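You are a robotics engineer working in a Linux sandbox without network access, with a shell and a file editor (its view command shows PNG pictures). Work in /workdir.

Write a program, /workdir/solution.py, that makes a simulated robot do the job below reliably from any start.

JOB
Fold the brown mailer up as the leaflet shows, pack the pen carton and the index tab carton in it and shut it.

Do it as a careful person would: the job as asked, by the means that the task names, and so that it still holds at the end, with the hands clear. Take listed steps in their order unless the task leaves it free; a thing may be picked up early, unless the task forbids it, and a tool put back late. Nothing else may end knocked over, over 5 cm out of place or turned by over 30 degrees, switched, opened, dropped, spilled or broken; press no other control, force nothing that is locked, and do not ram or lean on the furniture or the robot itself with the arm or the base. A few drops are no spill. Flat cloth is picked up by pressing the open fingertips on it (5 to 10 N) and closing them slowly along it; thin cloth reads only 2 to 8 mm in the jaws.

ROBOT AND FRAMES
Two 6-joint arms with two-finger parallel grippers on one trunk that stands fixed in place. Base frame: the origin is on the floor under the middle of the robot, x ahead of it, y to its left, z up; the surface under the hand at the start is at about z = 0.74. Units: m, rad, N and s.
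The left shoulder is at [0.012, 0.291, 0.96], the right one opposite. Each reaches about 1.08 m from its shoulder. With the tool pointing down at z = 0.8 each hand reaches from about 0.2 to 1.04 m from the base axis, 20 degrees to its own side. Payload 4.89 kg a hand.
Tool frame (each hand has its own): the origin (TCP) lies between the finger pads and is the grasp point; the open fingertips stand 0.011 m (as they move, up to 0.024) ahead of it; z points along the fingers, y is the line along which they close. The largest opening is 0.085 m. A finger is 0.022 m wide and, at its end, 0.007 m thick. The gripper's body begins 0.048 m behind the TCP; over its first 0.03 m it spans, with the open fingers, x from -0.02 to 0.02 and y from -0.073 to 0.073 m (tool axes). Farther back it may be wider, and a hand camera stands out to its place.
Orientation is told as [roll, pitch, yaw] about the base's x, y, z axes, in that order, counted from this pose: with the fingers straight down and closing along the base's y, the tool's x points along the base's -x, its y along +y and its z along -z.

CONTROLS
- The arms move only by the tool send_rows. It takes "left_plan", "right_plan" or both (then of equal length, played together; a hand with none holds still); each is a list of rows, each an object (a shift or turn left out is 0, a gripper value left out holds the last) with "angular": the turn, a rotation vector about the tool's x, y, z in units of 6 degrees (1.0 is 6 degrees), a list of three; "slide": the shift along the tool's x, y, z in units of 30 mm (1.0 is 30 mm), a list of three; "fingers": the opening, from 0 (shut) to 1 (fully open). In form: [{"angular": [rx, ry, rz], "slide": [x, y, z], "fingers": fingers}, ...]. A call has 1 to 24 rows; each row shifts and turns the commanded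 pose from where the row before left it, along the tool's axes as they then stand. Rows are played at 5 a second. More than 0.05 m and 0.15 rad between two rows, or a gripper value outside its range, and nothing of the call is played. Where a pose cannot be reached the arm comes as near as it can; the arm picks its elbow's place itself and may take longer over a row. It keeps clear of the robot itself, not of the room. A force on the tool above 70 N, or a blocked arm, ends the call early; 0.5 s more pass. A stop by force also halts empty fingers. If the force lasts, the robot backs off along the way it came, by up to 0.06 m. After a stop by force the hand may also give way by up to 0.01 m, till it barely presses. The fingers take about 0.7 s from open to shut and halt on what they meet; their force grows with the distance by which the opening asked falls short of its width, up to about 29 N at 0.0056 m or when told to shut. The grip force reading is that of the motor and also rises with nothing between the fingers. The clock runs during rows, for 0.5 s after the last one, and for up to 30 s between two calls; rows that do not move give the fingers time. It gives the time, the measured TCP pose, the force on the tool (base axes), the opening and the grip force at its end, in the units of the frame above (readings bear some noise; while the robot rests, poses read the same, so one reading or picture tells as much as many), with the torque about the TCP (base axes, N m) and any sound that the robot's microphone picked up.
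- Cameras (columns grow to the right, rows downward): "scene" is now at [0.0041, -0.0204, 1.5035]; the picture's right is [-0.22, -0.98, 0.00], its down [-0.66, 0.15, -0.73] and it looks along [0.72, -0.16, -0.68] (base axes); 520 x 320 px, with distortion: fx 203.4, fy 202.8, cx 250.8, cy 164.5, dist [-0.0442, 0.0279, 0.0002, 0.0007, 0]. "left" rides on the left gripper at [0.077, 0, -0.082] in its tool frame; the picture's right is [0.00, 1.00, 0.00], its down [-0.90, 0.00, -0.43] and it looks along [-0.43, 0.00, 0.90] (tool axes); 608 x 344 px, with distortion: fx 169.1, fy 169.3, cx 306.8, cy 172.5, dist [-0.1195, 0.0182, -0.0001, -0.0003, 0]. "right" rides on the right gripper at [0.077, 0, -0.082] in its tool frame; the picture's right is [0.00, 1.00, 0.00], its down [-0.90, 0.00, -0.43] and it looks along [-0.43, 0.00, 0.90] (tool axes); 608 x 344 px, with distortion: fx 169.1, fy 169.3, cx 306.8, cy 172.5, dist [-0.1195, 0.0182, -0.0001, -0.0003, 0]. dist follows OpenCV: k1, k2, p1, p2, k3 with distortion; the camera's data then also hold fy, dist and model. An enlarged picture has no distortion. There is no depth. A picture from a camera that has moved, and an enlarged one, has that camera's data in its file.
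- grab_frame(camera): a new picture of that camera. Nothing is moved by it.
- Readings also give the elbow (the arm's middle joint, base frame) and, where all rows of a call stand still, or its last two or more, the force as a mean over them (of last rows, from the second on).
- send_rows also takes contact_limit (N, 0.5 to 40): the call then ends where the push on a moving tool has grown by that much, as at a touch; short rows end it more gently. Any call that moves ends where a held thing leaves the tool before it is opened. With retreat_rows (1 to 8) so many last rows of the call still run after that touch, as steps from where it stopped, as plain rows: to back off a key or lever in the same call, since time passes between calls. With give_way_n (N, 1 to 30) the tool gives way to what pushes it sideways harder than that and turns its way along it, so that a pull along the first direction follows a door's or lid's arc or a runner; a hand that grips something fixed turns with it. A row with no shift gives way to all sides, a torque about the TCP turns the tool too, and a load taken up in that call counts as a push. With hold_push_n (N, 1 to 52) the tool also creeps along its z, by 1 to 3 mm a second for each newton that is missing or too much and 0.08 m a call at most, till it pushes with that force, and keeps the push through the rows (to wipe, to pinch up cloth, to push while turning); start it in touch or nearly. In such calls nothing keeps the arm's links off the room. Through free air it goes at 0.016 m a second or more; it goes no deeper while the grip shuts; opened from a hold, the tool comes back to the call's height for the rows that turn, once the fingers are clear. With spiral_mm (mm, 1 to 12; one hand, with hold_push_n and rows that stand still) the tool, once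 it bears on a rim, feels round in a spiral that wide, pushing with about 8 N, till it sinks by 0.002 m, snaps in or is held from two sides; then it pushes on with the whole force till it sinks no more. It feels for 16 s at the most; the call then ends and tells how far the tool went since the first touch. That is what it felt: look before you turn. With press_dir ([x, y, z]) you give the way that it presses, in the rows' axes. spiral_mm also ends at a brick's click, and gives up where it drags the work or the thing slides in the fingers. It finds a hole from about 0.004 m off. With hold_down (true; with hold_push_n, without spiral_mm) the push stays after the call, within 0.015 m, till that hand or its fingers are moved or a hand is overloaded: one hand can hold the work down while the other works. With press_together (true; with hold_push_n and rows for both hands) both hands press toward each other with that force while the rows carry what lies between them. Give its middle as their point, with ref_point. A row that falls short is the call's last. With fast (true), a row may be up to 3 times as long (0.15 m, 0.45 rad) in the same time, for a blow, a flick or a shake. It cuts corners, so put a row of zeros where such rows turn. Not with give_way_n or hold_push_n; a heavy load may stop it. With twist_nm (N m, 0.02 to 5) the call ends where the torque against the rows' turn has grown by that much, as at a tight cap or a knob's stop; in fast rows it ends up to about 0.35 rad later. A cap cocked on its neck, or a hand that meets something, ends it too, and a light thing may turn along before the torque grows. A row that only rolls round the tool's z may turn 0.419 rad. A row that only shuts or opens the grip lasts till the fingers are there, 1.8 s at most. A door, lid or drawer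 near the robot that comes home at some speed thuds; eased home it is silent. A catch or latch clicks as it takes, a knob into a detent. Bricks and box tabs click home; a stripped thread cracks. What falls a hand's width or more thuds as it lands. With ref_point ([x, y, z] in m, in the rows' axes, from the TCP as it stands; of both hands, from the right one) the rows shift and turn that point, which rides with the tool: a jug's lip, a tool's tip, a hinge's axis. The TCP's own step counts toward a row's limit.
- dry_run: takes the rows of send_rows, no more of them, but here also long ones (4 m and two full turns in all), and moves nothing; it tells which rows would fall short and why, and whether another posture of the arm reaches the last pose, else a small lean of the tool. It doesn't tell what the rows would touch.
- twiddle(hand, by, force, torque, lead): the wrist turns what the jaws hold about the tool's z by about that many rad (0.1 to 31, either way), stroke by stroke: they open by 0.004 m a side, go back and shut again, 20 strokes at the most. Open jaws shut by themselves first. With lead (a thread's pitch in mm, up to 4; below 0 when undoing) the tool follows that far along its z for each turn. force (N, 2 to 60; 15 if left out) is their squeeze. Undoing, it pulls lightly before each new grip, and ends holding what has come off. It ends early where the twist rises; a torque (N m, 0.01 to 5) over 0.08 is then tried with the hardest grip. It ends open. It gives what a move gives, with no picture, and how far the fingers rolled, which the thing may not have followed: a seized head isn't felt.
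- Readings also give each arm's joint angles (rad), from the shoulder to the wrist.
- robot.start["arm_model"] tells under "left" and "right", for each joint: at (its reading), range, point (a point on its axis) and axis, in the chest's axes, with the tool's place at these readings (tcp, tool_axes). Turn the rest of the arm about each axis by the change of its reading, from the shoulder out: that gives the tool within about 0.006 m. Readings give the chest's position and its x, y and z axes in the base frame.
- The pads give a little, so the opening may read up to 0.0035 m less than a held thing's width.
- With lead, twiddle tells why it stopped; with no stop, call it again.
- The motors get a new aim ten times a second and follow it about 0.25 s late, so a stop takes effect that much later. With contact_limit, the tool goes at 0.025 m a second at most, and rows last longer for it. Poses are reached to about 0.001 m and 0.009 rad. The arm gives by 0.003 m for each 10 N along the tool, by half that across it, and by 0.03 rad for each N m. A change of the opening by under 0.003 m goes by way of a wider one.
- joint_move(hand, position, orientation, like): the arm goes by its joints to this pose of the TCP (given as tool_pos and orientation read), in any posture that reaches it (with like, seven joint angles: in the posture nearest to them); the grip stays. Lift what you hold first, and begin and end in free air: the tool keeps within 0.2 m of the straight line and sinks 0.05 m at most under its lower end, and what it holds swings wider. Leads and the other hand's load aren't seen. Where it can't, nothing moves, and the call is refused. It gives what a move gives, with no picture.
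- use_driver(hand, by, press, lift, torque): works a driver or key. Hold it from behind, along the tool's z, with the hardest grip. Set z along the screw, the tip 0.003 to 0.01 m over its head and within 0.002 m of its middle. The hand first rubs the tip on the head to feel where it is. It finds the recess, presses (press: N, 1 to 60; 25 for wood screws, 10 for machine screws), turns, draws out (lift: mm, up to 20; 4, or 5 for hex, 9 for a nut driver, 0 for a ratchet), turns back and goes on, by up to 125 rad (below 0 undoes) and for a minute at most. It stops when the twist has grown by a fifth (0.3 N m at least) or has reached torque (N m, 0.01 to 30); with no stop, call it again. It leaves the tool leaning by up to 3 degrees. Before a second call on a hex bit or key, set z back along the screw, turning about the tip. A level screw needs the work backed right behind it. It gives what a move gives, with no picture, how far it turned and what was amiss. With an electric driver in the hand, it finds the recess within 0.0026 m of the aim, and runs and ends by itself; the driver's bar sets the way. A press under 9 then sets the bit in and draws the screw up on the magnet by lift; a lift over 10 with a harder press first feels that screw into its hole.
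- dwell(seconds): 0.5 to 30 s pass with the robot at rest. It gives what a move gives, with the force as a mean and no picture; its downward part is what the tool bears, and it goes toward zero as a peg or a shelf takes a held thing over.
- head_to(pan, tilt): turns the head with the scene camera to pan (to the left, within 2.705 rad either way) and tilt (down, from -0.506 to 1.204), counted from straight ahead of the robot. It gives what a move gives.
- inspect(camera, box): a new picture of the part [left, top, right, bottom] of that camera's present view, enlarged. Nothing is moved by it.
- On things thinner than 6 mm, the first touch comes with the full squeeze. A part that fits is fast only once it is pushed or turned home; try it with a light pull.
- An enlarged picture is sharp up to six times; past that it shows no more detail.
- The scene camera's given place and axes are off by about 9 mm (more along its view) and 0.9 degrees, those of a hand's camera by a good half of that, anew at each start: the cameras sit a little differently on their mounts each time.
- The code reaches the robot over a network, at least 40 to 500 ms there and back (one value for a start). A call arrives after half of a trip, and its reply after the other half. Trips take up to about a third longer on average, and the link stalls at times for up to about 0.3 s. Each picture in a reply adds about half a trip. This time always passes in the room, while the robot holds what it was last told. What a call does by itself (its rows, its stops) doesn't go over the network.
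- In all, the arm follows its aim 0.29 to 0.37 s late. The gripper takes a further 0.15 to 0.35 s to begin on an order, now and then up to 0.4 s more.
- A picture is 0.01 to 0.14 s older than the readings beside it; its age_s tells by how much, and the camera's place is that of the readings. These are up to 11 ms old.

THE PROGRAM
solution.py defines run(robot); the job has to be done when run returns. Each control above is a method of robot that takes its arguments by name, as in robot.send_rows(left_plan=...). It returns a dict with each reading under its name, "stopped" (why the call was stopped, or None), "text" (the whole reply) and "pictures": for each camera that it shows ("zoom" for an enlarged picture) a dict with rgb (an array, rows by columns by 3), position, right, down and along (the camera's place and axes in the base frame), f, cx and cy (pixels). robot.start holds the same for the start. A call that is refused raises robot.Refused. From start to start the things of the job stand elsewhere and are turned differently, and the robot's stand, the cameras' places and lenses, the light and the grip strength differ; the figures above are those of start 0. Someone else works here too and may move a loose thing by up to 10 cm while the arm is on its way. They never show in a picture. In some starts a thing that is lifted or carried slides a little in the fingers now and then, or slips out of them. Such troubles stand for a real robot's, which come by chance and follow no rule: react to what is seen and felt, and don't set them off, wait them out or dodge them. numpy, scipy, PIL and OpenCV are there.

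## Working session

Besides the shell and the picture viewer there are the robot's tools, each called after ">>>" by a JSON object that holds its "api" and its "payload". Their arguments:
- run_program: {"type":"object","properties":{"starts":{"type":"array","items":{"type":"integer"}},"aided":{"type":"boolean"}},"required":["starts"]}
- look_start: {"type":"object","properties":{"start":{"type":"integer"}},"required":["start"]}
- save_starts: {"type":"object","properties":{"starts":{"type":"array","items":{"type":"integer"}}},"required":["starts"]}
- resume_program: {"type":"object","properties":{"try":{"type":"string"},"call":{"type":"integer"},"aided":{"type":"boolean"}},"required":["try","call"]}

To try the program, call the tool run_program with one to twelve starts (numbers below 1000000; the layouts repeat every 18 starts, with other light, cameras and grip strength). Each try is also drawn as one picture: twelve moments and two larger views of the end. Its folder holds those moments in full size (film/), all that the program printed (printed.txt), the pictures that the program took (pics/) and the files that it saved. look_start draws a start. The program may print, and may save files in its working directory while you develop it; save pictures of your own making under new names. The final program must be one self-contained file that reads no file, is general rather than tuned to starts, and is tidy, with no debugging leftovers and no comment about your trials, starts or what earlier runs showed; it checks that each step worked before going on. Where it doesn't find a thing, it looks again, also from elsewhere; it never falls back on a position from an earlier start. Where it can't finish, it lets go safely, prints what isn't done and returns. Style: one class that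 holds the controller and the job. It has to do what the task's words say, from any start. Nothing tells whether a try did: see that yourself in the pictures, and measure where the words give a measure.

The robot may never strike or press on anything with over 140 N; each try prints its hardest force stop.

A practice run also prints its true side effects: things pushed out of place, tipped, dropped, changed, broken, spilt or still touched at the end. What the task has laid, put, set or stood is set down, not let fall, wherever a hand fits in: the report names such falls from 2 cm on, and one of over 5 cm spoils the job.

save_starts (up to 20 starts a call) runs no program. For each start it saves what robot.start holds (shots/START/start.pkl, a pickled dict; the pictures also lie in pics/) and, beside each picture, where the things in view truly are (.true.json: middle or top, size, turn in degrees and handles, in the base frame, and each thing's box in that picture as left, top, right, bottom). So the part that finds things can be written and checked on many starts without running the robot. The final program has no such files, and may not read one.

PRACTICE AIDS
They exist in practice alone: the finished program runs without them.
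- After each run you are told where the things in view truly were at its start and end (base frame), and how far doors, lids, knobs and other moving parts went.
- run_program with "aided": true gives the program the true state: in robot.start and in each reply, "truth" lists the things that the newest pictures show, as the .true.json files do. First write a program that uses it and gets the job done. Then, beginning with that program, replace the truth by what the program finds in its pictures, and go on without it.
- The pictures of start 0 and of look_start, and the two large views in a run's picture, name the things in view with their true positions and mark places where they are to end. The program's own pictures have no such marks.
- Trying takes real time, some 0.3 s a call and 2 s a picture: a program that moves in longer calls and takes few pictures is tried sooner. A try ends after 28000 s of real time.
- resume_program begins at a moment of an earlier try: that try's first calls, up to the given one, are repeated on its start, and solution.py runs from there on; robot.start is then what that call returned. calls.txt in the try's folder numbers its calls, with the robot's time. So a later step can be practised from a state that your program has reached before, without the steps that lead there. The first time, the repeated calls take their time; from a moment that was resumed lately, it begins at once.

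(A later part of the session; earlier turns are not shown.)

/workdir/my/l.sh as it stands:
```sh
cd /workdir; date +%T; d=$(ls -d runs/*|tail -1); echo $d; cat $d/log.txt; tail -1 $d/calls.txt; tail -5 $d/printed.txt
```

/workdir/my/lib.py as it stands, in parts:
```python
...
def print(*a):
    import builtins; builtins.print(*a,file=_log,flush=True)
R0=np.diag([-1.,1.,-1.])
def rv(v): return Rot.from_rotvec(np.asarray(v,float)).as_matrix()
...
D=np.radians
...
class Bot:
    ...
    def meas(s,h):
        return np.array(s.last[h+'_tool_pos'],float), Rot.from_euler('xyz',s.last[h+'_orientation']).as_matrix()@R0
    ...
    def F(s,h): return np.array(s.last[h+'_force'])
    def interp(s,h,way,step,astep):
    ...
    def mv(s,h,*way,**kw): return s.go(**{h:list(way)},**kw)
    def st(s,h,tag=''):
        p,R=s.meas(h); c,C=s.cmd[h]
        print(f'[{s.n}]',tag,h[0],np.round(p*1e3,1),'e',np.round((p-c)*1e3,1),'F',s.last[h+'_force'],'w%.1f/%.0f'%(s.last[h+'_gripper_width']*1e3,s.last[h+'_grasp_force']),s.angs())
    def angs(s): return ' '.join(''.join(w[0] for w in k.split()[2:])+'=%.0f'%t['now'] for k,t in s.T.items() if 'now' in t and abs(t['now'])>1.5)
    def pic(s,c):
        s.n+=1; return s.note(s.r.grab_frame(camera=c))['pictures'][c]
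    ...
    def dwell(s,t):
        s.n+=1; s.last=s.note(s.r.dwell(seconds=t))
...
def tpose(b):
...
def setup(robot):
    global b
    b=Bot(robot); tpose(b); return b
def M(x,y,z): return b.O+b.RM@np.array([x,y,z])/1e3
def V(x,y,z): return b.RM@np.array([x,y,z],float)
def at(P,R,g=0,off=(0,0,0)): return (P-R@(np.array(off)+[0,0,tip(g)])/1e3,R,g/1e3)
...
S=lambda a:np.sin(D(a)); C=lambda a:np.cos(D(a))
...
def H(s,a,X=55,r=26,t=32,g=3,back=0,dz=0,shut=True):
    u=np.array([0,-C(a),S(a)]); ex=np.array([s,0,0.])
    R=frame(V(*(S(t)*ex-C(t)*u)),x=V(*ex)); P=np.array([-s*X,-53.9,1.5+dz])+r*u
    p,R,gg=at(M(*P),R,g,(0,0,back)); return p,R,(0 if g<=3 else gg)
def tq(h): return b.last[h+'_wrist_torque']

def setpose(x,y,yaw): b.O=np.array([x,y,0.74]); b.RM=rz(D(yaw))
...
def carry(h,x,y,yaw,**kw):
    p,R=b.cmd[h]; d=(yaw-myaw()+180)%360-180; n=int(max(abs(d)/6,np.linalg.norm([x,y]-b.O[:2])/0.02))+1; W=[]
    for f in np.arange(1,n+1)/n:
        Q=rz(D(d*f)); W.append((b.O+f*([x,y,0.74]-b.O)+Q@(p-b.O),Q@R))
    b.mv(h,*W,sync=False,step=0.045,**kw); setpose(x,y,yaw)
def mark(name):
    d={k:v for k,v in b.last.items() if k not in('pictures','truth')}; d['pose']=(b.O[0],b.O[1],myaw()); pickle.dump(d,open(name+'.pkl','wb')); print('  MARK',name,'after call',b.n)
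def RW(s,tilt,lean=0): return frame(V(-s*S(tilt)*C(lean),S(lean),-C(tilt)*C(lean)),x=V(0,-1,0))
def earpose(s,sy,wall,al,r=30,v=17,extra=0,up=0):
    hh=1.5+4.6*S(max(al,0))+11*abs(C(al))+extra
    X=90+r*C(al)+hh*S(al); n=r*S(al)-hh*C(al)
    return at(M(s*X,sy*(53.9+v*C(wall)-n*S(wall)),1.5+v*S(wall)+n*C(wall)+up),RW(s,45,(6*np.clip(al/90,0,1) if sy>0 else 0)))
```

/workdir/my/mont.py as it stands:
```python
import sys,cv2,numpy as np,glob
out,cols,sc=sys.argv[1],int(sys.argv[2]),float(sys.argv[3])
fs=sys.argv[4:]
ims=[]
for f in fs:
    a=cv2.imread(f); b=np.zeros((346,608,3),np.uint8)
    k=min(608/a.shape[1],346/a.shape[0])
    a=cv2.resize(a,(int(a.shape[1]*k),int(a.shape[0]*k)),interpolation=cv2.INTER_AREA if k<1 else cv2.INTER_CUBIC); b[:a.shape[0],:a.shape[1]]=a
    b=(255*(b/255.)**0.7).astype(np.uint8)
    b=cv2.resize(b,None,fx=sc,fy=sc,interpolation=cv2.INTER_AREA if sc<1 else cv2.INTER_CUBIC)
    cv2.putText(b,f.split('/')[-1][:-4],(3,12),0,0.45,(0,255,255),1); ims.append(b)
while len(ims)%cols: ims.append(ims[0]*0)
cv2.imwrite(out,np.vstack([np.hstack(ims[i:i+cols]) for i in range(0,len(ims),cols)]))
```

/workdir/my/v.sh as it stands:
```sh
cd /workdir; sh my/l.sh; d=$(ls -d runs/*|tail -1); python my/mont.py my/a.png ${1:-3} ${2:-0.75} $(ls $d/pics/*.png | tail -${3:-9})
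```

>>> {"api": "resume_program", "payload": {"try": "020_start5", "call": 73, "aided": true}}

```text
start 5: the program ran to its end; ended at 173 s after 16 calls; force stops 0; side effects: order box front is still touched; order box right side is still touched; order box right inner is still touched; picture: runs/021_start5/film.png
truly, at the start (base frame, m): brown mailer middle [0.814, -0.382, 0.741], turned -82.0 degrees; pen carton middle [0.851, -0.066, 0.749], turned 43.0 degrees; brown mailer inside top [0.818, -0.382, 0.743], turned -82.0 degrees; index tab carton middle [1.039, -0.155, 0.749], turned -86.0 degrees; figure six block middle [0.78, 0.082, 0.765], turned -93.0 degrees; figure two block middle [0.77, 0.172, 0.765], turned -84.0 degrees; figure three block middle [0.89, 0.057, 0.765], turned -85.0 degrees; word block middle [0.77, 0.282, 0.765], turned -92.0 degrees; brown mailer left inner wall middle [0.787, -0.193, 0.741], turned to 0.0 degrees (shut 90.0, open 0.0); brown mailer right front ear middle [0.747, -0.506, 0.741], turned to -0.0 degrees (shut 90.0, open 0.0); brown mailer front wall middle [0.73, -0.394, 0.741], turned to 0.0 degrees (shut 90.0, open 0.0); brown mailer left wall top middle [0.792, -0.226, 0.741], turned to 0.0 degrees (shut 90.0, open 0.0); grooved post middle [1.0, 0.049, 0.798], turned -180.0 degrees; grooved post middle [1.0, 0.101, 0.798], turned -180.0 degrees; sign foot middle [0.9, 0.28, 0.771], turned -90.0 degrees; brown mailer left front ear middle [0.715, -0.281, 0.741], turned to -0.0 degrees (shut 90.0, open 0.0)
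truly, at the end (base frame, m): brown mailer middle [0.719, -0.283, 0.742], turned -106.0 degrees; pen carton middle [0.888, -0.032, 0.749], turned 39.0 degrees; brown mailer inside top [0.723, -0.284, 0.744], turned -106.0 degrees; index tab carton middle [1.039, -0.155, 0.749], turned -86.0 degrees; brown mailer right inner wall middle [0.698, -0.358, 0.78], turned to 114.5 degrees (shut 90.0, open 0.0); brown mailer right wall top middle [0.694, -0.371, 0.806], turned to 44.9 degrees (shut 90.0, open 0.0); brown mailer right outer wall middle [0.693, -0.373, 0.773], turned to 89.6 degrees (shut 90.0, open 0.0); brown mailer right front ear middle [0.662, -0.36, 0.774], turned to 89.4 degrees (shut 90.0, open 0.0); brown mailer front wall middle [0.664, -0.267, 0.773], turned to 83.8 degrees (shut 90.0, open 0.0); brown mailer left front ear middle [0.696, -0.158, 0.772], turned to 0.5 degrees (shut 90.0, open 0.0); brown mailer left outer wall middle [0.753, -0.164, 0.742], turned to 0.4 degrees (shut 90.0, open 0.0); brown mailer back wall middle [0.779, -0.3, 0.771], turned to 74.0 degrees (shut 90.0, open 0.0); brown mailer right lid wing middle [0.773, -0.407, 0.851], turned to 0.6 degrees (shut 90.0, open 0.0); brown mailer left wall top middle [0.763, -0.131, 0.743], turned to 0.1 degrees (shut 90.0, open 0.0); brown mailer lid middle [0.802, -0.307, 0.85], turned to 0.1 degrees (shut 90.0, open 0.0); brown mailer left back ear middle [0.811, -0.191, 0.769], turned to -1.2 degrees (shut 90.0, open 0.0)
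truly, parts that move: brown mailer left inner wall turns from 90 (shut) to 0 (open) degrees: 0 at the start, 0 to 0.1 on the way, 0.1 at the end; brown mailer right front ear turns from 90 (shut) to 0 (open) degrees: -0 at the start, -0 to 91.2 on the way, 89.4 at the end; brown mailer front wall turns from 90 (shut) to 0 (open) degrees: 0 at the start, 0 to 84.4 on the way, 83.8 at the end; brown mailer left wall top turns from 90 (shut) to 0 (open) degrees: 0 at the start, 0 to 0.1 on the way, 0.1 at the end; brown mailer left front ear turns from 90 (shut) to 0 (open) degrees: -0 at the start, -0 to 0.5 on the way, 0.5 at the end; brown mailer right inner wall turns from 90 (shut) to 0 (open) degrees: 0 at the start, 0 to 114.5 on the way, 114.5 at the end; brown mailer right wall top turns from 90 (shut) to 0 (open) degrees: 0 at the start, 0 to 66.7 on the way, 44.9 at the end; brown mailer right outer wall turns from 90 (shut) to 0 (open) degrees: 0 at the start, 0 to 90.5 on the way, 89.6 at the end
```

```bash
sh /workdir/my/v.sh 3 0.7 6
```

```text
13:45:57
runs/021_start5
  pose [ 720.8 -279.2  740. ] -105.3 tilt 1
[2] 45 r [ 695.1 -375.1  841. ] e [ 0.3 -0.7  0.2] F [-0.6, -1.2, 3.1] w43.9/1 riw=14 fw=84 rwt=30 row=90 rfe=90 rbe=92 bw=73
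[4] 90 r [ 697.4 -364.8  816.7] e [0.1 0.4 0.8] F [0.4, 1.4, 3.6] w44.5/1 riw=25 fw=84 rwt=67 row=89 rfe=89 rbe=96 bw=73
[6] 55 r [ 697.7 -362.6  808.9] e [-0.4 -0.3  1. ] F [0.1, -0.8, 4.0] w44.0/1 riw=47 fw=84 rwt=62 row=90 rfe=91 rbe=99 bw=73
[0.1, 0.2, -1.9]
[8] 45 r [ 698.9 -359.1  800.8] e [0.2 1.  0.5] F [0.0, 0.1, 2.6] w44.0/1 riw=67 fw=84 rwt=57 row=90 rfe=90 rbe=96 bw=73
[0.4, 0.9, -1.6]
[10] 35 r [ 699.6 -357.   794.3] e [0.1 0.2 0.8] F [0.5, 0.6, 3.3] w44.0/1 riw=81 fw=84 rwt=54 row=90 rfe=89 rbe=92 bw=73
[-0.2, -1.0, -1.4]
[12] 26 r [ 700.2 -354.9  786.6] e [0.3 1.  0.4] F [0.4, 0.8, 2.5] w44.0/1 riw=90 fw=84 rwt=51 row=88 rfe=89 rbe=89 bw=73
[-0.2, -0.8, -0.2]
[13]  r [ 696.5 -364.5  789. ] e [-0.4  2.2  0. ] F [0.9, 5.1, 1.2] w44.5/3 riw=100 fw=84 rwt=48 row=89 rfe=89 rbe=89 bw=73
  MARK straddle after call 13
[15]  r [ 696.9 -364.2  789.3] e [0.  2.5 0.3] F [2.0, 7.1, 2.6] w23.1/23 riw=114 fw=84 rwt=45 row=90 rfe=89 rbe=89 bw=74
89 172.4 s grab_frame
```

View /workdir/my/a.png

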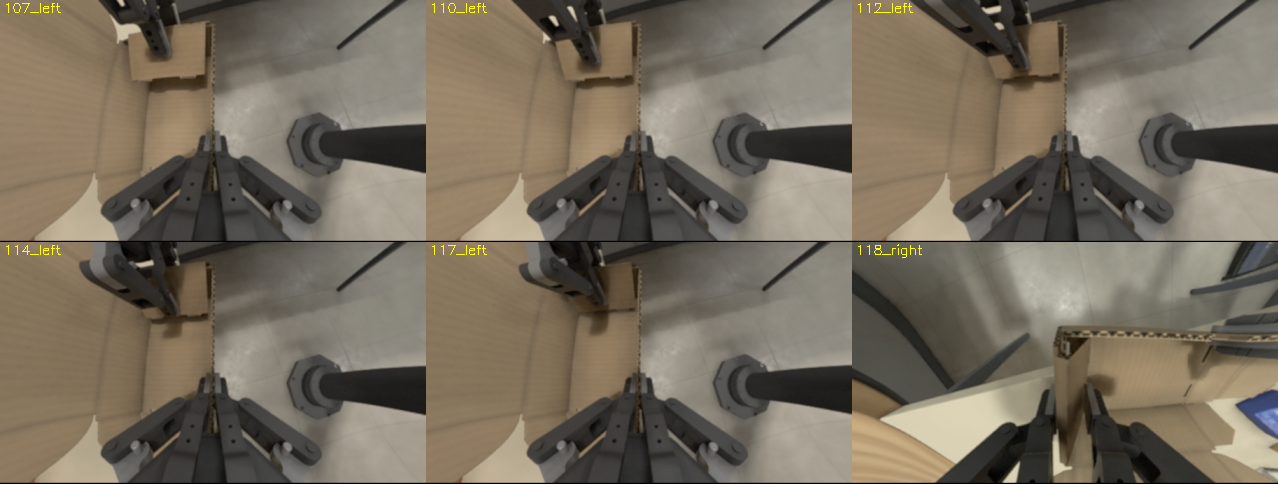

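```bash
cd /workdir; cat > my/e10.py <<'E'
def run(robot):
    b=setup(robot); h='right'; s=1
    def Q(X,z,t=0,g=10,Y=0): p,R,_=at(M(s*X,Y,z),RW(s,t),g); return p,R,0
    b.mv(h,Q(88,22),wait=5,sync=False,step=.004); b.pic('left'); b.st(h)
    for z in (18,14,10,6):
        b.mv(h,Q(88,z),sync=False,wait=1,step=.002); b.st(h,z)
    b.pic('left'); b.pic(h); b.st(h)
    b.mv(h,(None,None,0.03),wait=4,sync=False); b.pic('left'); b.st(h)
E
cat my/lib.py my/e10.py > solution.py
```

```text
(no output)
```

>>> {"api": "resume_program", "payload": {"try": "021_start5", "call": 89, "aided": true}}

```text
start 5: the program ran to its end; ended at 188 s after 10 calls; force stops 0; side effects: order box front is still touched; order box right inner is still touched; picture: runs/022_start5/film.png
truly, at the start (base frame, m): brown mailer middle [0.814, -0.382, 0.741], turned -82.0 degrees; pen carton middle [0.851, -0.066, 0.749], turned 43.0 degrees; brown mailer inside top [0.818, -0.382, 0.743], turned -82.0 degrees; index tab carton middle [1.039, -0.155, 0.749], turned -86.0 degrees; figure six block middle [0.78, 0.082, 0.765], turned -93.0 degrees; figure two block middle [0.77, 0.172, 0.765], turned -84.0 degrees; figure three block middle [0.89, 0.057, 0.765], turned -85.0 degrees; word block middle [0.77, 0.282, 0.765], turned -92.0 degrees; brown mailer left inner wall middle [0.787, -0.193, 0.741], turned to 0.0 degrees (shut 90.0, open 0.0); brown mailer right front ear middle [0.747, -0.506, 0.741], turned to -0.0 degrees (shut 90.0, open 0.0); brown mailer front wall middle [0.73, -0.394, 0.741], turned to 0.0 degrees (shut 90.0, open 0.0); brown mailer left wall top middle [0.792, -0.226, 0.741], turned to 0.0 degrees (shut 90.0, open 0.0);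 grooved post middle [1.0, 0.049, 0.798], turned -180.0 degrees; grooved post middle [1.0, 0.101, 0.798], turned -180.0 degrees; sign foot middle [0.9, 0.28, 0.771], turned -90.0 degrees; brown mailer left front ear middle [0.715, -0.281, 0.741], turned to -0.0 degrees (shut 90.0, open 0.0)
truly, at the end (base frame, m): brown mailer middle [0.72, -0.28, 0.742], turned -106.0 degrees; pen carton middle [0.888, -0.032, 0.749], turned 39.0 degrees; brown mailer inside top [0.724, -0.281, 0.743], turned -106.0 degrees; index tab carton middle [1.039, -0.155, 0.749], turned -86.0 degrees; brown mailer right inner wall middle [0.698, -0.358, 0.778], turned to 115.9 degrees (shut 90.0, open 0.0); brown mailer right outer wall middle [0.695, -0.37, 0.773], turned to 89.8 degrees (shut 90.0, open 0.0); brown mailer right wall top middle [0.696, -0.368, 0.805], turned to 49.8 degrees (shut 90.0, open 0.0); brown mailer right front ear middle [0.664, -0.358, 0.774], turned to 89.5 degrees (shut 90.0, open 0.0); brown mailer front wall middle [0.665, -0.265, 0.773], turned to 84.1 degrees (shut 90.0, open 0.0); brown mailer left front ear middle [0.697, -0.155, 0.772], turned to 0.5 degrees (shut 90.0, open 0.0); brown mailer left outer wall middle [0.754, -0.161, 0.742], turned to 0.4 degrees (shut 90.0, open 0.0); brown mailer right lid wing middle [0.764, -0.401, 0.853], turned to 0.6 degrees (shut 90.0, open 0.0); brown mailer back wall middle [0.778, -0.296, 0.772], turned to 79.6 degrees (shut 90.0, open 0.0); brown mailer left wall top middle [0.763, -0.128, 0.742], turned to 0.1 degrees (shut 90.0, open 0.0); brown mailer left back ear middle [0.809, -0.187, 0.77], turned to -1.2 degrees (shut 90.0, open 0.0); brown mailer lid middle [0.793, -0.301, 0.853], turned to 0.1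 degrees (shut 90.0, open 0.0)
truly, parts that move: brown mailer left inner wall turns from 90 (shut) to 0 (open) degrees: 0 at the start, 0 to 0 on the way, 0 at the end; brown mailer right front ear turns from 90 (shut) to 0 (open) degrees: -0 at the start, -0 to 91.2 on the way, 89.5 at the end; brown mailer front wall turns from 90 (shut) to 0 (open) degrees: 0 at the start, 0 to 84.4 on the way, 84.1 at the end; brown mailer left wall top turns from 90 (shut) to 0 (open) degrees: 0 at the start, 0 to 0.1 on the way, 0.1 at the end; brown mailer left front ear turns from 90 (shut) to 0 (open) degrees: -0 at the start, -0 to 0.5 on the way, 0.5 at the end; brown mailer right inner wall turns from 90 (shut) to 0 (open) degrees: 5 at the start, 5 to 123.8 on the way, 115.9 at the end; brown mailer right wall top turns from 90 (shut) to 0 (open) degrees: 5.8 at the start, 5.8 to 66.7 on the way, 49.8 at the end; brown mailer right lid wing turns from 90 (shut) to 0 (open) degrees: 0.6 at the start, 0.6 to 0.6 on the way, 0.6 at the end
```

```bash
sh /workdir/my/v.sh 2 0.9 4
```

```text
13:48:59
runs/022_start5
  pose [ 719.  -282.8  740. ] -106.1 tilt 1
[2]  r [ 694.2 -368.7  786.1] e [-0.3 -1.4  0. ] F [1.7, 2.7, 1.3] w9.1/34 riw=124 rwt=55 row=90 rfe=90 rbe=90 fw=84 bw=75
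[3] 18 r [ 694.1 -368.7  785.7] e [-0.4 -1.4  3.6] F [-1.7, 3.1, 10.7] w9.1/33 riw=123 rwt=56 row=90 rfe=90 rbe=90 fw=84 bw=76
[4] 14 r [ 694.2 -368.7  785.6] e [-0.3 -1.4  7.5] F [-4.1, 4.0, 18.0] w9.1/34 riw=123 rwt=57 row=90 rfe=90 rbe=90 fw=84 bw=76
[5] 10 r [ 694.4 -368.9  785.6] e [-0.1 -1.6 11.5] F [-6.2, 6.1, 27.4] w9.1/33 riw=122 rwt=57 row=90 rfe=90 rbe=90 fw=84 bw=77
[6] 6 r [ 694.7 -368.9  785.4] e [ 0.2 -1.6 15.3] F [-8.9, 3.5, 36.0] w9.1/34 riw=122 rwt=58 row=90 rfe=90 rbe=90 fw=84 bw=78
[8]  r [ 694.7 -368.9  785.4] e [ 0.2 -1.6 15.3] F [-8.9, 3.5, 36.0] w9.1/34 riw=121 rwt=58 row=90 rfe=90 rbe=90 fw=84 bw=78
[10]  r [ 695.4 -367.8  785.8] e [ 0.9 -0.5 15.7] F [0.3, 0.9, 0.6] w30.4/0 riw=116 rwt=50 row=90 rfe=90 rbe=90 fw=84 bw=80
99 187.9 s grab_frame
```

View /workdir/my/a.png

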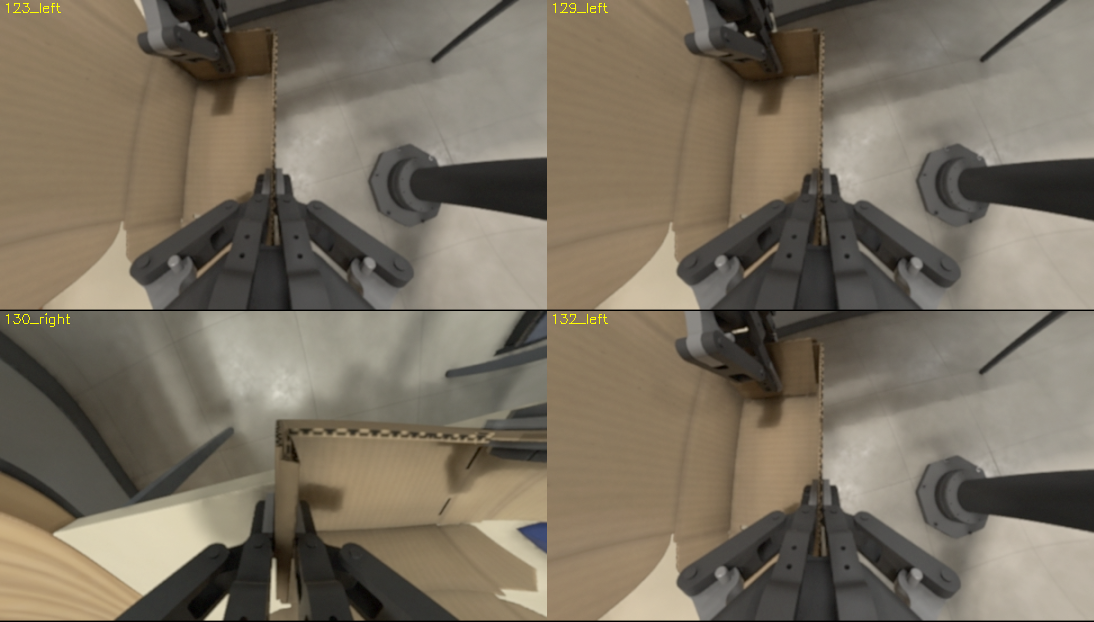

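```bash
cd /workdir; cat > my/e11.py <<'E'
def run(robot):
    b=setup(robot); h='left'; t0=time.time()
    def mom(tag): print(tag,'t',b.last['time_s'],'M %.3f'%((np.cross(b.meas(h)[0]-M(0,-54,1.5),b.F(h))+tq(h))@V(1,0,0)),b.angs())
    for t in (2,3,5,10,20,30,30): b.dwell(t); mom('hold')
    print(time.time()-t0)
    for a in (85,80,75,70,65,60): b.mv(h,H(1,a),sync=False); b.dwell(1); mom(a)
    b.mv(h,*[H(1,a) for a in (70,80,90)],sync=False);b.dwell(1); mom(90)
    b.mv(h,H(1,75,g=60),wait=3);b.mv(h,H(1,75,g=60,back=60))
    for t in (1,3,5,10,20,30,30): b.dwell(t); print(b.last['time_s'],b.T['brown mailer front wall']['now'])
E
cat my/lib.py my/e11.py > solution.py
```

```text
(no output)
```

>>> {"api": "resume_program", "payload": {"try": "015_start5", "call": 22, "aided": true}}

```text
start 5: the program ran to its end; ended at 277 s after 30 calls; force stops 0; side effects: none; picture: runs/023_start5/film.png
truly, at the start (base frame, m): brown mailer middle [0.814, -0.382, 0.741], turned -82.0 degrees; pen carton middle [0.851, -0.066, 0.749], turned 43.0 degrees; brown mailer inside top [0.818, -0.382, 0.743], turned -82.0 degrees; index tab carton middle [1.039, -0.155, 0.749], turned -86.0 degrees; figure six block middle [0.78, 0.082, 0.765], turned -93.0 degrees; figure two block middle [0.77, 0.172, 0.765], turned -84.0 degrees; figure three block middle [0.89, 0.057, 0.765], turned -85.0 degrees; word block middle [0.77, 0.282, 0.765], turned -92.0 degrees; brown mailer left inner wall middle [0.787, -0.193, 0.741], turned to 0.0 degrees (shut 90.0, open 0.0); brown mailer right front ear middle [0.747, -0.506, 0.741], turned to -0.0 degrees (shut 90.0, open 0.0); brown mailer front wall middle [0.73, -0.394, 0.741], turned to 0.0 degrees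 (shut 90.0, open 0.0); brown mailer left wall top middle [0.792, -0.226, 0.741], turned to 0.0 degrees (shut 90.0, open 0.0); grooved post middle [1.0, 0.049, 0.798], turned -180.0 degrees; grooved post middle [1.0, 0.101, 0.798], turned -180.0 degrees; sign foot middle [0.9, 0.28, 0.771], turned -90.0 degrees; brown mailer left front ear middle [0.715, -0.281, 0.741], turned to -0.0 degrees (shut 90.0, open 0.0)
truly, at the end (base frame, m): brown mailer middle [0.76, -0.308, 0.742], turned -90.0 degrees; pen carton middle [0.869, -0.045, 0.749], turned 38.0 degrees; brown mailer inside top [0.764, -0.308, 0.743], turned -90.0 degrees; index tab carton middle [1.039, -0.155, 0.749], turned -86.0 degrees; brown mailer left front ear middle [0.688, -0.195, 0.765], turned to 0.0 degrees (shut 90.0, open 0.0); brown mailer front wall middle [0.688, -0.309, 0.765], turned to 51.9 degrees (shut 90.0, open 0.0); brown mailer left outer wall middle [0.759, -0.184, 0.742], turned to -0.0 degrees (shut 90.0, open 0.0); brown mailer left wall top middle [0.759, -0.15, 0.742], turned to 0.1 degrees (shut 90.0, open 0.0); brown mailer left inner wall middle [0.759, -0.117, 0.742], turned to 0.0 degrees (shut 90.0, open 0.0); brown mailer left back ear middle [0.843, -0.194, 0.742], turned to 0.4 degrees (shut 90.0, open 0.0); brown mailer back wall middle [0.845, -0.307, 0.742], turned to 0.1 degrees (shut 90.0, open 0.0); brown mailer right front ear middle [0.689, -0.422, 0.765], turned to 0.3 degrees (shut 90.0, open 0.0); brown mailer right outer wall middle [0.761, -0.432, 0.742], turned to -0.0 degrees (shut 90.0, open 0.0); brown mailer left lid wing middle [0.927, -0.202, 0.742], turned to 0.2 degrees (shut 90.0, open 0.0); brown mailer right back ear middle [0.844, -0.421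, 0.742], turned to 0.4 degrees (shut 90.0, open 0.0); brown mailer lid middle [0.928, -0.307, 0.742], turned to 0.0 degrees (shut 90.0, open 0.0)
truly, parts that move: brown mailer left inner wall turns from 90 (shut) to 0 (open) degrees: 0 at the start, 0 to 0.1 on the way, 0 at the end; brown mailer right front ear turns from 90 (shut) to 0 (open) degrees: -0 at the start, -0 to 0.4 on the way, 0.3 at the end; brown mailer front wall turns from 90 (shut) to 0 (open) degrees: 0 at the start, -0.1 to 89.9 on the way, 51.9 at the end; brown mailer left wall top turns from 90 (shut) to 0 (open) degrees: 0 at the start, 0 to 0.1 on the way, 0.1 at the end; brown mailer left front ear turns from 90 (shut) to 0 (open) degrees: -0 at the start, -0 to 0.1 on the way, 0 at the end; brown mailer left outer wall turns from 90 (shut) to 0 (open) degrees: -0 at the start, -0 to 0.2 on the way, -0 at the end; brown mailer left back ear turns from 90 (shut) to 0 (open) degrees: 0.5 at the start, 0.4 to 0.5 on the way, 0.4 at the end; brown mailer back wall turns from 90 (shut) to 0 (open) degrees: -0 at the start, -0.1 to 0.4 on the way, 0.1 at the end
```

```bash
sh /workdir/my/l.sh
```

```text
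13:58:02
runs/023_start5
  pose [ 746.2 -307.2  740. ] -90.2 tilt 0
hold t 43.2 M 0.184 fw=89
hold t 47.0 M 0.100 fw=90
hold t 52.9 M 0.113 fw=89
hold t 63.7 M 0.195 fw=90
hold t 84.6 M 0.076 fw=89
hold t 115.4 M 0.159 fw=89
hold t 146.2 M 0.165 fw=90
310.8762221336365
85 t 149.4 M 0.037 fw=85
80 t 152.4 M 0.148 fw=80
75 t 155.4 M 0.051 fw=75
70 t 158.5 M 0.050 fw=70
65 t 161.5 M 0.029 fw=65
60 t 164.6 M 0.029 fw=60
90 t 168.6 M 0.267 fw=90
173.8 51.9
177.6 51.9
183.4 51.9
194.2 51.9
215.1 51.9
245.9 51.9
276.7 51.9
52 276.7 s dwell
```

```bash
cd /workdir; cat > my/e10.py <<'E'
def run(robot):
    b=setup(robot); h='right'; s=1
    def Q(X,z,l=32,g=10,Y=28): return at(M(s*X,Y,z),RW(s,0,l),g)
    b.mv(h,Q(89,26,g=30),sync=False); b.st(h)
    b.mv(h,Q(89.5,26,g=9),wait=4,sync=False); b.pic('left'); b.st(h)
    for z in (20,16,12,8,4):
        b.mv(h,Q(89.5,z,g=9),sync=False,step=.002); b.st(h,z)
    b.pic('left'); b.pic(h); b.st(h)
    b.mv(h,Q(89.5,16,g=9),sync=False);b.st(h)
    b.mv(h,Q(89.5,26,g=40),wait=4,sync=False); b.pic('left'); b.st(h)
E
cat my/lib.py my/e10.py > solution.py
```

```text
(no output)
```

>>> {"api": "resume_program", "payload": {"try": "022_start5", "call": 99, "aided": true}}

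```text
start 5: the program ran to its end; ended at 205 s after 13 calls; force stops 0; side effects: order box front is still touched; order box right roll is still touched; picture: runs/024_start5/film.png
truly, at the start (base frame, m): brown mailer middle [0.814, -0.382, 0.741], turned -82.0 degrees; pen carton middle [0.851, -0.066, 0.749], turned 43.0 degrees; brown mailer inside top [0.818, -0.382, 0.743], turned -82.0 degrees; index tab carton middle [1.039, -0.155, 0.749], turned -86.0 degrees; figure six block middle [0.78, 0.082, 0.765], turned -93.0 degrees; figure two block middle [0.77, 0.172, 0.765], turned -84.0 degrees; figure three block middle [0.89, 0.057, 0.765], turned -85.0 degrees; word block middle [0.77, 0.282, 0.765], turned -92.0 degrees; brown mailer left inner wall middle [0.787, -0.193, 0.741], turned to 0.0 degrees (shut 90.0, open 0.0); brown mailer right front ear middle [0.747, -0.506, 0.741], turned to -0.0 degrees (shut 90.0, open 0.0); brown mailer front wall middle [0.73, -0.394, 0.741], turned to 0.0 degrees (shut 90.0, open 0.0); brown mailer left wall top middle [0.792, -0.226, 0.741], turned to 0.0 degrees (shut 90.0, open 0.0); grooved post middle [1.0, 0.049, 0.798], turned -180.0 degrees; grooved post middle [1.0, 0.101, 0.798], turned -180.0 degrees; sign foot middle [0.9, 0.28, 0.771], turned -90.0 degrees; brown mailer left front ear middle [0.715, -0.281, 0.741], turned to -0.0 degrees (shut 90.0, open 0.0)
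truly, at the end (base frame, m): brown mailer middle [0.72, -0.28, 0.742], turned -106.0 degrees; brown mailer inside top [0.724, -0.281, 0.743], turned -106.0 degrees; index tab carton middle [1.039, -0.155, 0.749], turned -86.0 degrees; brown mailer right outer wall middle [0.695, -0.37, 0.772], turned to 89.5 degrees (shut 90.0, open 0.0); brown mailer right inner wall middle [0.696, -0.364, 0.774], turned to 98.0 degrees (shut 90.0, open 0.0); brown mailer right back ear middle [0.728, -0.376, 0.773], turned to 89.4 degrees (shut 90.0, open 0.0); brown mailer right wall top middle [0.695, -0.367, 0.803], turned to 81.3 degrees (shut 90.0, open 0.0); brown mailer right front ear middle [0.664, -0.358, 0.773], turned to 89.4 degrees (shut 90.0, open 0.0); brown mailer front wall middle [0.665, -0.265, 0.772], turned to 84.8 degrees (shut 90.0, open 0.0); brown mailer left front ear middle [0.696, -0.156, 0.771], turned to 0.5 degrees (shut 90.0, open 0.0); brown mailer back wall middle [0.775, -0.296, 0.772], turned to 83.1 degrees (shut 90.0, open 0.0); brown mailer right lid wing middle [0.756, -0.4, 0.854], turned to 0.6 degrees (shut 90.0, open 0.0); brown mailer left outer wall middle [0.754, -0.161, 0.743], turned to 0.4 degrees (shut 90.0, open 0.0); brown mailer left back ear middle [0.807, -0.187, 0.771], turned to -1.2 degrees (shut 90.0, open 0.0); brown mailer lid middle [0.785, -0.299, 0.855], turned to 0.1 degrees (shut 90.0, open 0.0); brown mailer left lid wing middle [0.813, -0.199, 0.855], turned to 0.1 degrees (shut 90.0, open 0.0)
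truly, parts that move: brown mailer left inner wall turns from 90 (shut) to 0 (open) degrees: 0 at the start, 0 to 0 on the way, 0 at the end; brown mailer right front ear turns from 90 (shut) to 0 (open) degrees: -0 at the start, -0 to 90 on the way, 89.4 at the end; brown mailer front wall turns from 90 (shut) to 0 (open) degrees: 0 at the start, 0 to 85.2 on the way, 84.8 at the end; brown mailer left wall top turns from 90 (shut) to 0 (open) degrees: 0 at the start, 0 to 0.1 on the way, 0.1 at the end; brown mailer left front ear turns from 90 (shut) to 0 (open) degrees: -0 at the start, -0 to 0.5 on the way, 0.5 at the end; brown mailer right inner wall turns from 90 (shut) to 0 (open) degrees: 114.4 at the start, 98 to 123.8 on the way, 98 at the end; brown mailer right wall top turns from 90 (shut) to 0 (open) degrees: 44.9 at the start, 44.9 to 81.5 on the way, 81.3 at the end; brown mailer right outer wall turns from 90 (shut) to 0 (open) degrees: 89.6 at the start, 89.5 to 90.5 on the way, 89.5 at the end
```

```bash
sh /workdir/my/v.sh 2 0.9 4
```

```text
14:00:44
runs/024_start5
  pose [ 720. -280.  740.] -105.7 tilt 1
[1]  r [ 709.7 -372.6  771.9] e [ -1.2  -2.7 -13.9] F [0.5, 0.6, 6.3] w30.0/1 riw=120 row=90 rwt=51 rfe=90 fw=85 bw=80
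[3]  r [ 709.  -371.5  771.4] e [ -1.4  -1.2 -15. ] F [-0.6, 2.9, 4.9] w9.1/3 riw=120 row=90 rwt=59 rfe=90 fw=85 bw=80 rbe=90
[4] 20 r [ 709.1 -371.4  771.1] e [-1.3 -1.1 -9.3] F [0.0, 2.7, 14.3] w9.1/3 riw=119 row=90 rwt=61 rfe=90 fw=85 bw=81 rbe=90
[5] 16 r [ 709.2 -371.5  770.3] e [-1.2 -1.2 -6.1] F [-1.1, 2.2, 22.9] w9.1/3 riw=114 row=90 rwt=66 rfe=90 fw=85 bw=81 rbe=90
[6] 12 r [ 709.2 -371.4  769.8] e [-1.2 -1.1 -2.6] F [-1.6, 1.8, 29.2] w9.1/3 riw=111 row=90 rwt=69 rfe=90 fw=85 bw=82 rbe=90
[7] 8 r [ 709.2 -371.1  769.1] e [-1.2 -0.8  0.7] F [-1.1, 2.0, 36.3] w9.1/3 riw=105 row=90 rwt=76 rfe=90 fw=85 bw=82 rbe=90
  TEXT ['heard: click, click']
[8] 4 r [ 709.2 -371.   768.7] e [-1.2 -0.7  4.3] F [-2.7, 2.2, 44.3] w9.1/2 riw=100 row=90 rwt=80 rfe=90 fw=85 bw=83 rbe=90
[10]  r [ 709.2 -371.   768.7] e [-1.2 -0.7  4.3] F [-2.7, 2.2, 44.3] w9.1/2 riw=100 row=90 rwt=81 rfe=90 fw=85 bw=83 rbe=90
[11]  r [ 709.2 -371.1  769. ] e [-1.2 -0.8 -7.4] F [2.8, 1.5, 20.0] w9.1/4 riw=99 row=90 rwt=82 rfe=90 fw=85 bw=83 rbe=90
[13]  r [ 709.  -371.8  769.7] e [ -2.3  -1.3 -15.2] F [0.5, 0.8, 3.8] w40.2/0 riw=98 row=90 rwt=81 rfe=89 fw=85 bw=83 rbe=89
112 204.4 s grab_frame
```

View /workdir/my/a.png

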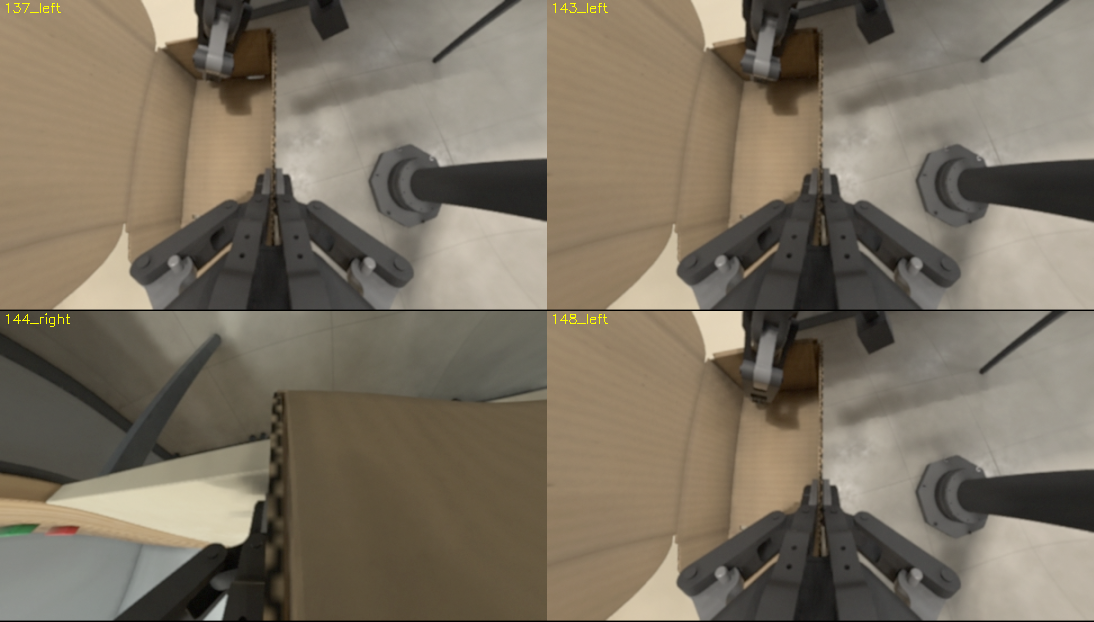

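```bash
cd /workdir; cat >> my/lib.py <<'E'
def ears(s,walls=(83,88)):
    h='right' if s>0 else 'left'; o='left' if s>0 else 'right'
    for sy,w in zip((1,-1),walls):
        b.mv(h,earpose(s,sy,w,0,r=75,extra=8),earpose(s,sy,w,0,r=36,extra=8))
        b.mv(h,*[earpose(s,sy,w,a) for a in (0,15,30,45,60,75,90,105,120,135,150,155)],sync=False); b.pic(h); b.st(h)
        b.mv(h,*[earpose(s,sy,w,a) for a in (135,115,95,75)],at(M(s*170,sy*15,30),RW(s,45))); b.st(h)
def side(s):
    h='right' if s>0 else 'left'; o='left' if s>0 else 'right'; g=44
    def P(X,z,t,Y=0,g=g,l=0): return at(M(s*X,Y,z),RW(s,t,l),g,(0,s*g/2,0))
    b.mv(h,P(240,50,45,-25),P(242,-14,54,-25)); b.mv(h,P(212,-14,54,-25),step=0.02)
    def up(a): return P(93+112*C(a)+9*S(a),1.5+112*S(a)-9*C(a),np.interp(a,[20,90],[54,35]),np.interp(a,[30,70],[-25,0]))
    def over(a): r=np.interp(a,[0,90],[48,31]); return P(91-r*S(a)+8*C(a),64+r*C(a)+1.5*S(a),np.interp(a,[0,90],[35,25]))
    b.mv(h,*[up(a) for a in range(0,91,10)],sync=False); b.st(h)
    b.mv(h,*[over(a) for a in range(15,91,15)],sync=False,step=0.01); b.pic(h); b.st(h)
    b.mv(h,*[P(*w) for w in((58,55,20),(57,45,15),(56,35,8),(56,26,4))],sync=False,step=0.007); b.st(h)
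    b.mv(h,P(67.5,28,0,28,l=32),sync=False,step=0.007); b.st(h)
    def Q(z,g=9): return at(M(s*89.5,28,z),RW(s,0,32),g)
    b.mv(h,Q(15),wait=4,sync=False); b.pic(o); b.st(h)
    for z in (8,2,-4,-8,-12):
        b.mv(h,Q(z),sync=False,step=.002); b.st(h,z)
        if 'click' in b.last['text']: break
    b.mv(h,Q(8),sync=False,step=.006); b.mv(h,(None,None,0),wait=2,sync=False); b.st(h)
E
cat > my/e12.py <<'E'
def run(robot):
    b=setup(robot); h='left'
    HH=lambda a,**k:H(1,a,X=40,t=36,**k)
    p,R=b.cmd[h]; c=M(0,-53.9,1.5); Q=rv(V(-1,0,0)*D(5)); b.mv(h,(c+Q@(p-c),Q@R),sync=False)
    b.mv('right',(None,None,0),wait=3,sync=False); b.st('right')
    b.mv(h,(None,None,0.03),wait=2); b.mv(h,HH(90,g=30,back=70),at(M(-200,0,130),RW(-1,45)))
    carry('right',.72,-.28,-72); b.pic(h); tpose(b); b.st('right')
    ears(-1); side(-1); b.pic('scene'); mark('tray')
E
cat my/lib.py my/e12.py > solution.py; python - <<'E'
import pickle,sys; sys.path.insert(0,'/workdir/my')
import lib; from lib import *
d=pickle.load(open('/workdir/runs/021_start5/straddle.pkl','rb'))
class X: pass
lib.b=X(); setpose(.72,-.28,-105.7); p,R,g=at(M(89.5,28,9),RW(1,0,32),9); d['right_tool_pos']=p; d['right_orientation']=Rot.from_matrix(R@R0.T).as_euler('xyz'); pickle.dump(d,open('/workdir/my/s024.pkl','wb'))
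E
python my/fake.py my/s024.pkl
```

```text
call 2 right ['table 3.4'] ["b.mv('right',(None,None,0),wait=3,sync=False); b.st('right')"]
call 5 right ['table 3.4'] ["carry('right',.72,-.28,-72); b.pic(h); tpose(b); b.st('right')"]
call 24 left ['table 2.2'] ["ears(-1); side(-1); b.pic('scene'); mark('tray')"]
call 25 left ['table -3.8'] ["ears(-1); side(-1); b.pic('scene'); mark('tray')"]
call 26 left ['table -9.8'] ["ears(-1); side(-1); b.pic('scene'); mark('tray')"]
call 27 left ['table -13.8'] ["ears(-1); side(-1); b.pic('scene'); mark('tray')"]
call 28 left ['table -17.8'] ["ears(-1); side(-1); b.pic('scene'); mark('tray')"]
call 29 left ['table -12.8'] ["ears(-1); side(-1); b.pic('scene'); mark('tray')"]
call 30 left ['table 2.4'] ["ears(-1); side(-1); b.pic('scene'); mark('tray')"]
fake ok: calls 31 time 46
```

```bash
cd /workdir; sed -i 's/P(67.5,28,0,28,l=32)/P(67.5,28,0,28,l=40)/; s/return at(M(s\*89.5,28,z),RW(s,0,32),g)/return at(M(s*89.5,28,z+7),RW(s,0,40),g)/' my/lib.py; cat my/lib.py my/e12.py > solution.py
```

```text
(no output)
```

>>> {"api": "resume_program", "payload": {"try": "024_start5", "call": 112, "aided": true}}

```text
start 5: the program ran to its end; ended at 264 s after 31 calls; force stops 0; side effects: order box right side is still touched; order box right roll is still touched; order box right inner is still touched; order box left side is still touched; order box left roll is still touched; order box left inner is still touched; picture: runs/025_start5/film.png
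truly, at the start (base frame, m): brown mailer middle [0.814, -0.382, 0.741], turned -82.0 degrees; pen carton middle [0.851, -0.066, 0.749], turned 43.0 degrees; brown mailer inside top [0.818, -0.382, 0.743], turned -82.0 degrees; index tab carton middle [1.039, -0.155, 0.749], turned -86.0 degrees; figure six block middle [0.78, 0.082, 0.765], turned -93.0 degrees; figure two block middle [0.77, 0.172, 0.765], turned -84.0 degrees; figure three block middle [0.89, 0.057, 0.765], turned -85.0 degrees; word block middle [0.77, 0.282, 0.765], turned -92.0 degrees; brown mailer left inner wall middle [0.787, -0.193, 0.741], turned to 0.0 degrees (shut 90.0, open 0.0); brown mailer right front ear middle [0.747, -0.506, 0.741], turned to -0.0 degrees (shut 90.0, open 0.0); brown mailer front wall middle [0.73, -0.394, 0.741], turned to 0.0 degrees (shut 90.0, open 0.0); brown mailer left wall top middle [0.792, -0.226, 0.741], turned to 0.0 degrees (shut 90.0, open 0.0); grooved post middle [1.0, 0.049, 0.798], turned -180.0 degrees; grooved post middle [1.0, 0.101, 0.798], turned -180.0 degrees; sign foot middle [0.9, 0.28, 0.771], turned -90.0 degrees; brown mailer left front ear middle [0.715, -0.281, 0.741], turned to -0.0 degrees (shut 90.0, open 0.0)
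truly, at the end (base frame, m): brown mailer middle [0.72, -0.282, 0.742], turned -72.0 degrees; pen carton middle [0.888, -0.032, 0.749], turned 39.0 degrees; index tab carton middle [1.039, -0.155, 0.749], turned -86.0 degrees; brown mailer left inner wall middle [0.693, -0.2, 0.775], turned to 109.9 degrees (shut 90.0, open 0.0); brown mailer left outer wall middle [0.691, -0.194, 0.772], turned to 90.0 degrees (shut 90.0, open 0.0); brown mailer right outer wall middle [0.749, -0.371, 0.772], turned to 90.0 degrees (shut 90.0, open 0.0); brown mailer right inner wall middle [0.747, -0.365, 0.774], turned to 99.3 degrees (shut 90.0, open 0.0); brown mailer right back ear middle [0.78, -0.357, 0.773], turned to 89.6 degrees (shut 90.0, open 0.0); brown mailer left wall top middle [0.692, -0.197, 0.804], turned to 70.2 degrees (shut 90.0, open 0.0); brown mailer right wall top middle [0.748, -0.368, 0.803], turned to 81.1 degrees (shut 90.0, open 0.0); brown mailer left front ear middle [0.662, -0.206, 0.771], turned to 89.5 degrees (shut 90.0, open 0.0); brown mailer right front ear middle [0.718, -0.378, 0.772], turned to 89.5 degrees (shut 90.0, open 0.0); brown mailer left lid wing middle [0.751, -0.162, 0.855], turned to 0.1 degrees (shut 90.0, open 0.0); brown mailer back wall middle [0.775, -0.264, 0.772], turned to 83.5 degrees (shut 90.0, open 0.0); brown mailer right lid wing middle [0.815, -0.361, 0.855], turned to 0.5 degrees (shut 90.0, open 0.0); brown mailer front wall middle [0.668, -0.299, 0.772], turned to 87.6 degrees (shut 90.0, open 0.0)
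truly, parts that move: brown mailer left inner wall turns from 90 (shut) to 0 (open) degrees: 0 at the start, 0 to 109.9 on the way, 109.9 at the end; brown mailer right front ear turns from 90 (shut) to 0 (open) degrees: -0 at the start, -0 to 90 on the way, 89.5 at the end; brown mailer front wall turns from 90 (shut) to 0 (open) degrees: 0 at the start, 0 to 89.2 on the way, 87.6 at the end; brown mailer left wall top turns from 90 (shut) to 0 (open) degrees: 0 at the start, 0 to 89.4 on the way, 70.2 at the end; brown mailer left front ear turns from 90 (shut) to 0 (open) degrees: -0 at the start, -0 to 149.5 on the way, 89.5 at the end; brown mailer right inner wall turns from 90 (shut) to 0 (open) degrees: 115.9 at the start, 98 to 120.3 on the way, 99.3 at the end; brown mailer right outer wall turns from 90 (shut) to 0 (open) degrees: 89.8 at the start, 89.5 to 90.4 on the way, 90 at the end; brown mailer right wall top turns from 90 (shut) to 0 (open) degrees: 49.8 at the start, 49.8 to 81.5 on the way, 81.1 at the end
```

```bash
sh /workdir/my/v.sh 3 0.7 6
```

```text
14:07:23
runs/025_start5
  pose [ 720.  -280.4  740. ] -105.7 tilt 0
[2]  r [ 709.4 -371.7  769.6] e [0.1 0.  0. ] F [1.5, 3.2, 3.3] w9.5/36 row=90 riw=99 rbe=89 rwt=81 rfe=90 fw=89 bw=83
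  pose [ 720.  -282.1  740. ] -71.8 tilt 0
[6]  r [ 761.5 -363.2  769.7] e [-0.2 -1.3  0.1] F [0.2, 2.2, 5.2] w9.5/35 row=90 riw=99 rbe=90 rwt=81 rfe=90 fw=89 bw=83
[9]  l [ 720.6 -191.8  778.6] e [-0.2  0.3  0.5] F [-1.7, -0.3, 0.8] w0.0/29 row=90 riw=99 rbe=90 rwt=81 rfe=90 fw=89 bw=83 lbe=150
[10]  l [ 677.3 -100.   787.1] e [0. 0. 0.] F [0.3, -0.5, 0.0] w0.0/28 row=90 riw=99 rbe=90 rwt=81 rfe=90 fw=89 bw=83 lbe=79
[13]  l [ 666.6 -209.3  776. ] e [ 1.4  1.  -0.2] F [0.5, 1.4, 0.6] w0.0/29 row=90 riw=99 rbe=90 rwt=81 rfe=90 fw=89 lfe=150 bw=83 lbe=79
[14]  l [ 648.  -110.4  787.2] e [0. 0. 0.] F [0.9, 0.2, -0.4] w0.0/29 row=90 riw=99 rbe=90 rwt=81 rfe=90 fw=89 lfe=79 bw=83 lbe=79
[17]  l [ 677.7 -155.2  859.4] e [-0.9  1.   0.7] F [0.1, 1.1, -0.2] w44.5/0 row=90 riw=99 rbe=90 rwt=81 rfe=90 fw=89 lfe=79 bw=83 low=84 lwt=6 lbe=88 liw=5
[19]  l [ 692.1 -197.2  817.7] e [-0.1  0.2  1.8] F [0.4, -0.2, 2.0] w44.8/1 row=90 riw=99 rbe=90 rwt=81 rfe=90 fw=89 lfe=89 bw=83 low=89 lwt=75 lbe=89 liw=11
[20]  l [ 695.  -206.3  788.3] e [-0.2  0.3  2.1] F [0.6, -0.1, 1.2] w44.5/1 row=90 riw=99 rbe=90 rwt=81 rfe=90 fw=88 lfe=89 bw=83 low=89 lwt=89 lbe=89 liw=50
[21]  l [ 704.9 -192.6  785.9] e [-0.5  0.1  1.2] F [-0.4, -1.4, 0.1] w45.0/1 row=90 riw=99 rbe=90 rwt=81 rfe=90 fw=88 lfe=89 bw=84 low=89 lwt=89 lbe=89 liw=65
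[23]  l [ 703.7 -193.   784. ] e [-0.3  0.2  3.5] F [-1.1, 0.2, 4.9] w10.9/8 row=90 riw=99 rbe=90 rwt=81 rfe=90 fw=88 lfe=90 bw=84 low=90 lwt=69 lbe=90 liw=109
[24] 8 l [ 703.9 -192.8  776.9] e [-0.1  0.4  3.4] F [-0.2, 0.4, 5.7] w10.4/5 row=90 riw=99 rbe=90 rwt=81 rfe=90 fw=88 lfe=90 bw=84 low=90 lwt=69 lbe=90 liw=109
[25] 2 l [ 703.6 -192.7  775.9] e [-0.4  0.5  8.4] F [-1.6, 2.7, 15.0] w10.4/4 row=90 riw=99 rbe=90 rwt=81 rfe=90 fw=88 lfe=90 bw=84 low=90 lwt=69 lbe=90 liw=109
[26] -4 l [ 703.3 -193.1  775.5] e [-0.7  0.1 14. ] F [-2.0, 5.1, 23.7] w10.4/4 row=90 riw=99 rbe=90 rwt=81 rfe=90 fw=88 lfe=90 bw=84 low=90 lwt=69 lbe=90 liw=109
[27] -8 l [ 703.1 -193.3  775. ] e [-0.9 -0.1 17.5] F [-3.2, 6.7, 30.7] w10.4/3 row=90 riw=99 rbe=90 rwt=81 rfe=90 fw=88 lfe=90 bw=84 low=90 lwt=70 lbe=90 liw=109
[28] -12 l [ 703.1 -193.5  774.7] e [-0.9 -0.3 21.2] F [-3.7, 6.9, 36.5] w10.4/4 row=90 riw=99 rbe=90 rwt=81 rfe=90 fw=88 lfe=90 bw=84 low=90 lwt=70 lbe=90 liw=109
[30]  l [ 703.2 -192.8  775.7] e [-0.8  0.4  2.2] F [-1.1, 2.3, 3.8] w9.2/36 row=90 riw=99 rbe=90 rwt=81 rfe=90 fw=88 lfe=90 bw=84 low=90 lwt=70 lbe=90 liw=110
  MARK tray after call 31
143 263.3 s grab_frame
```

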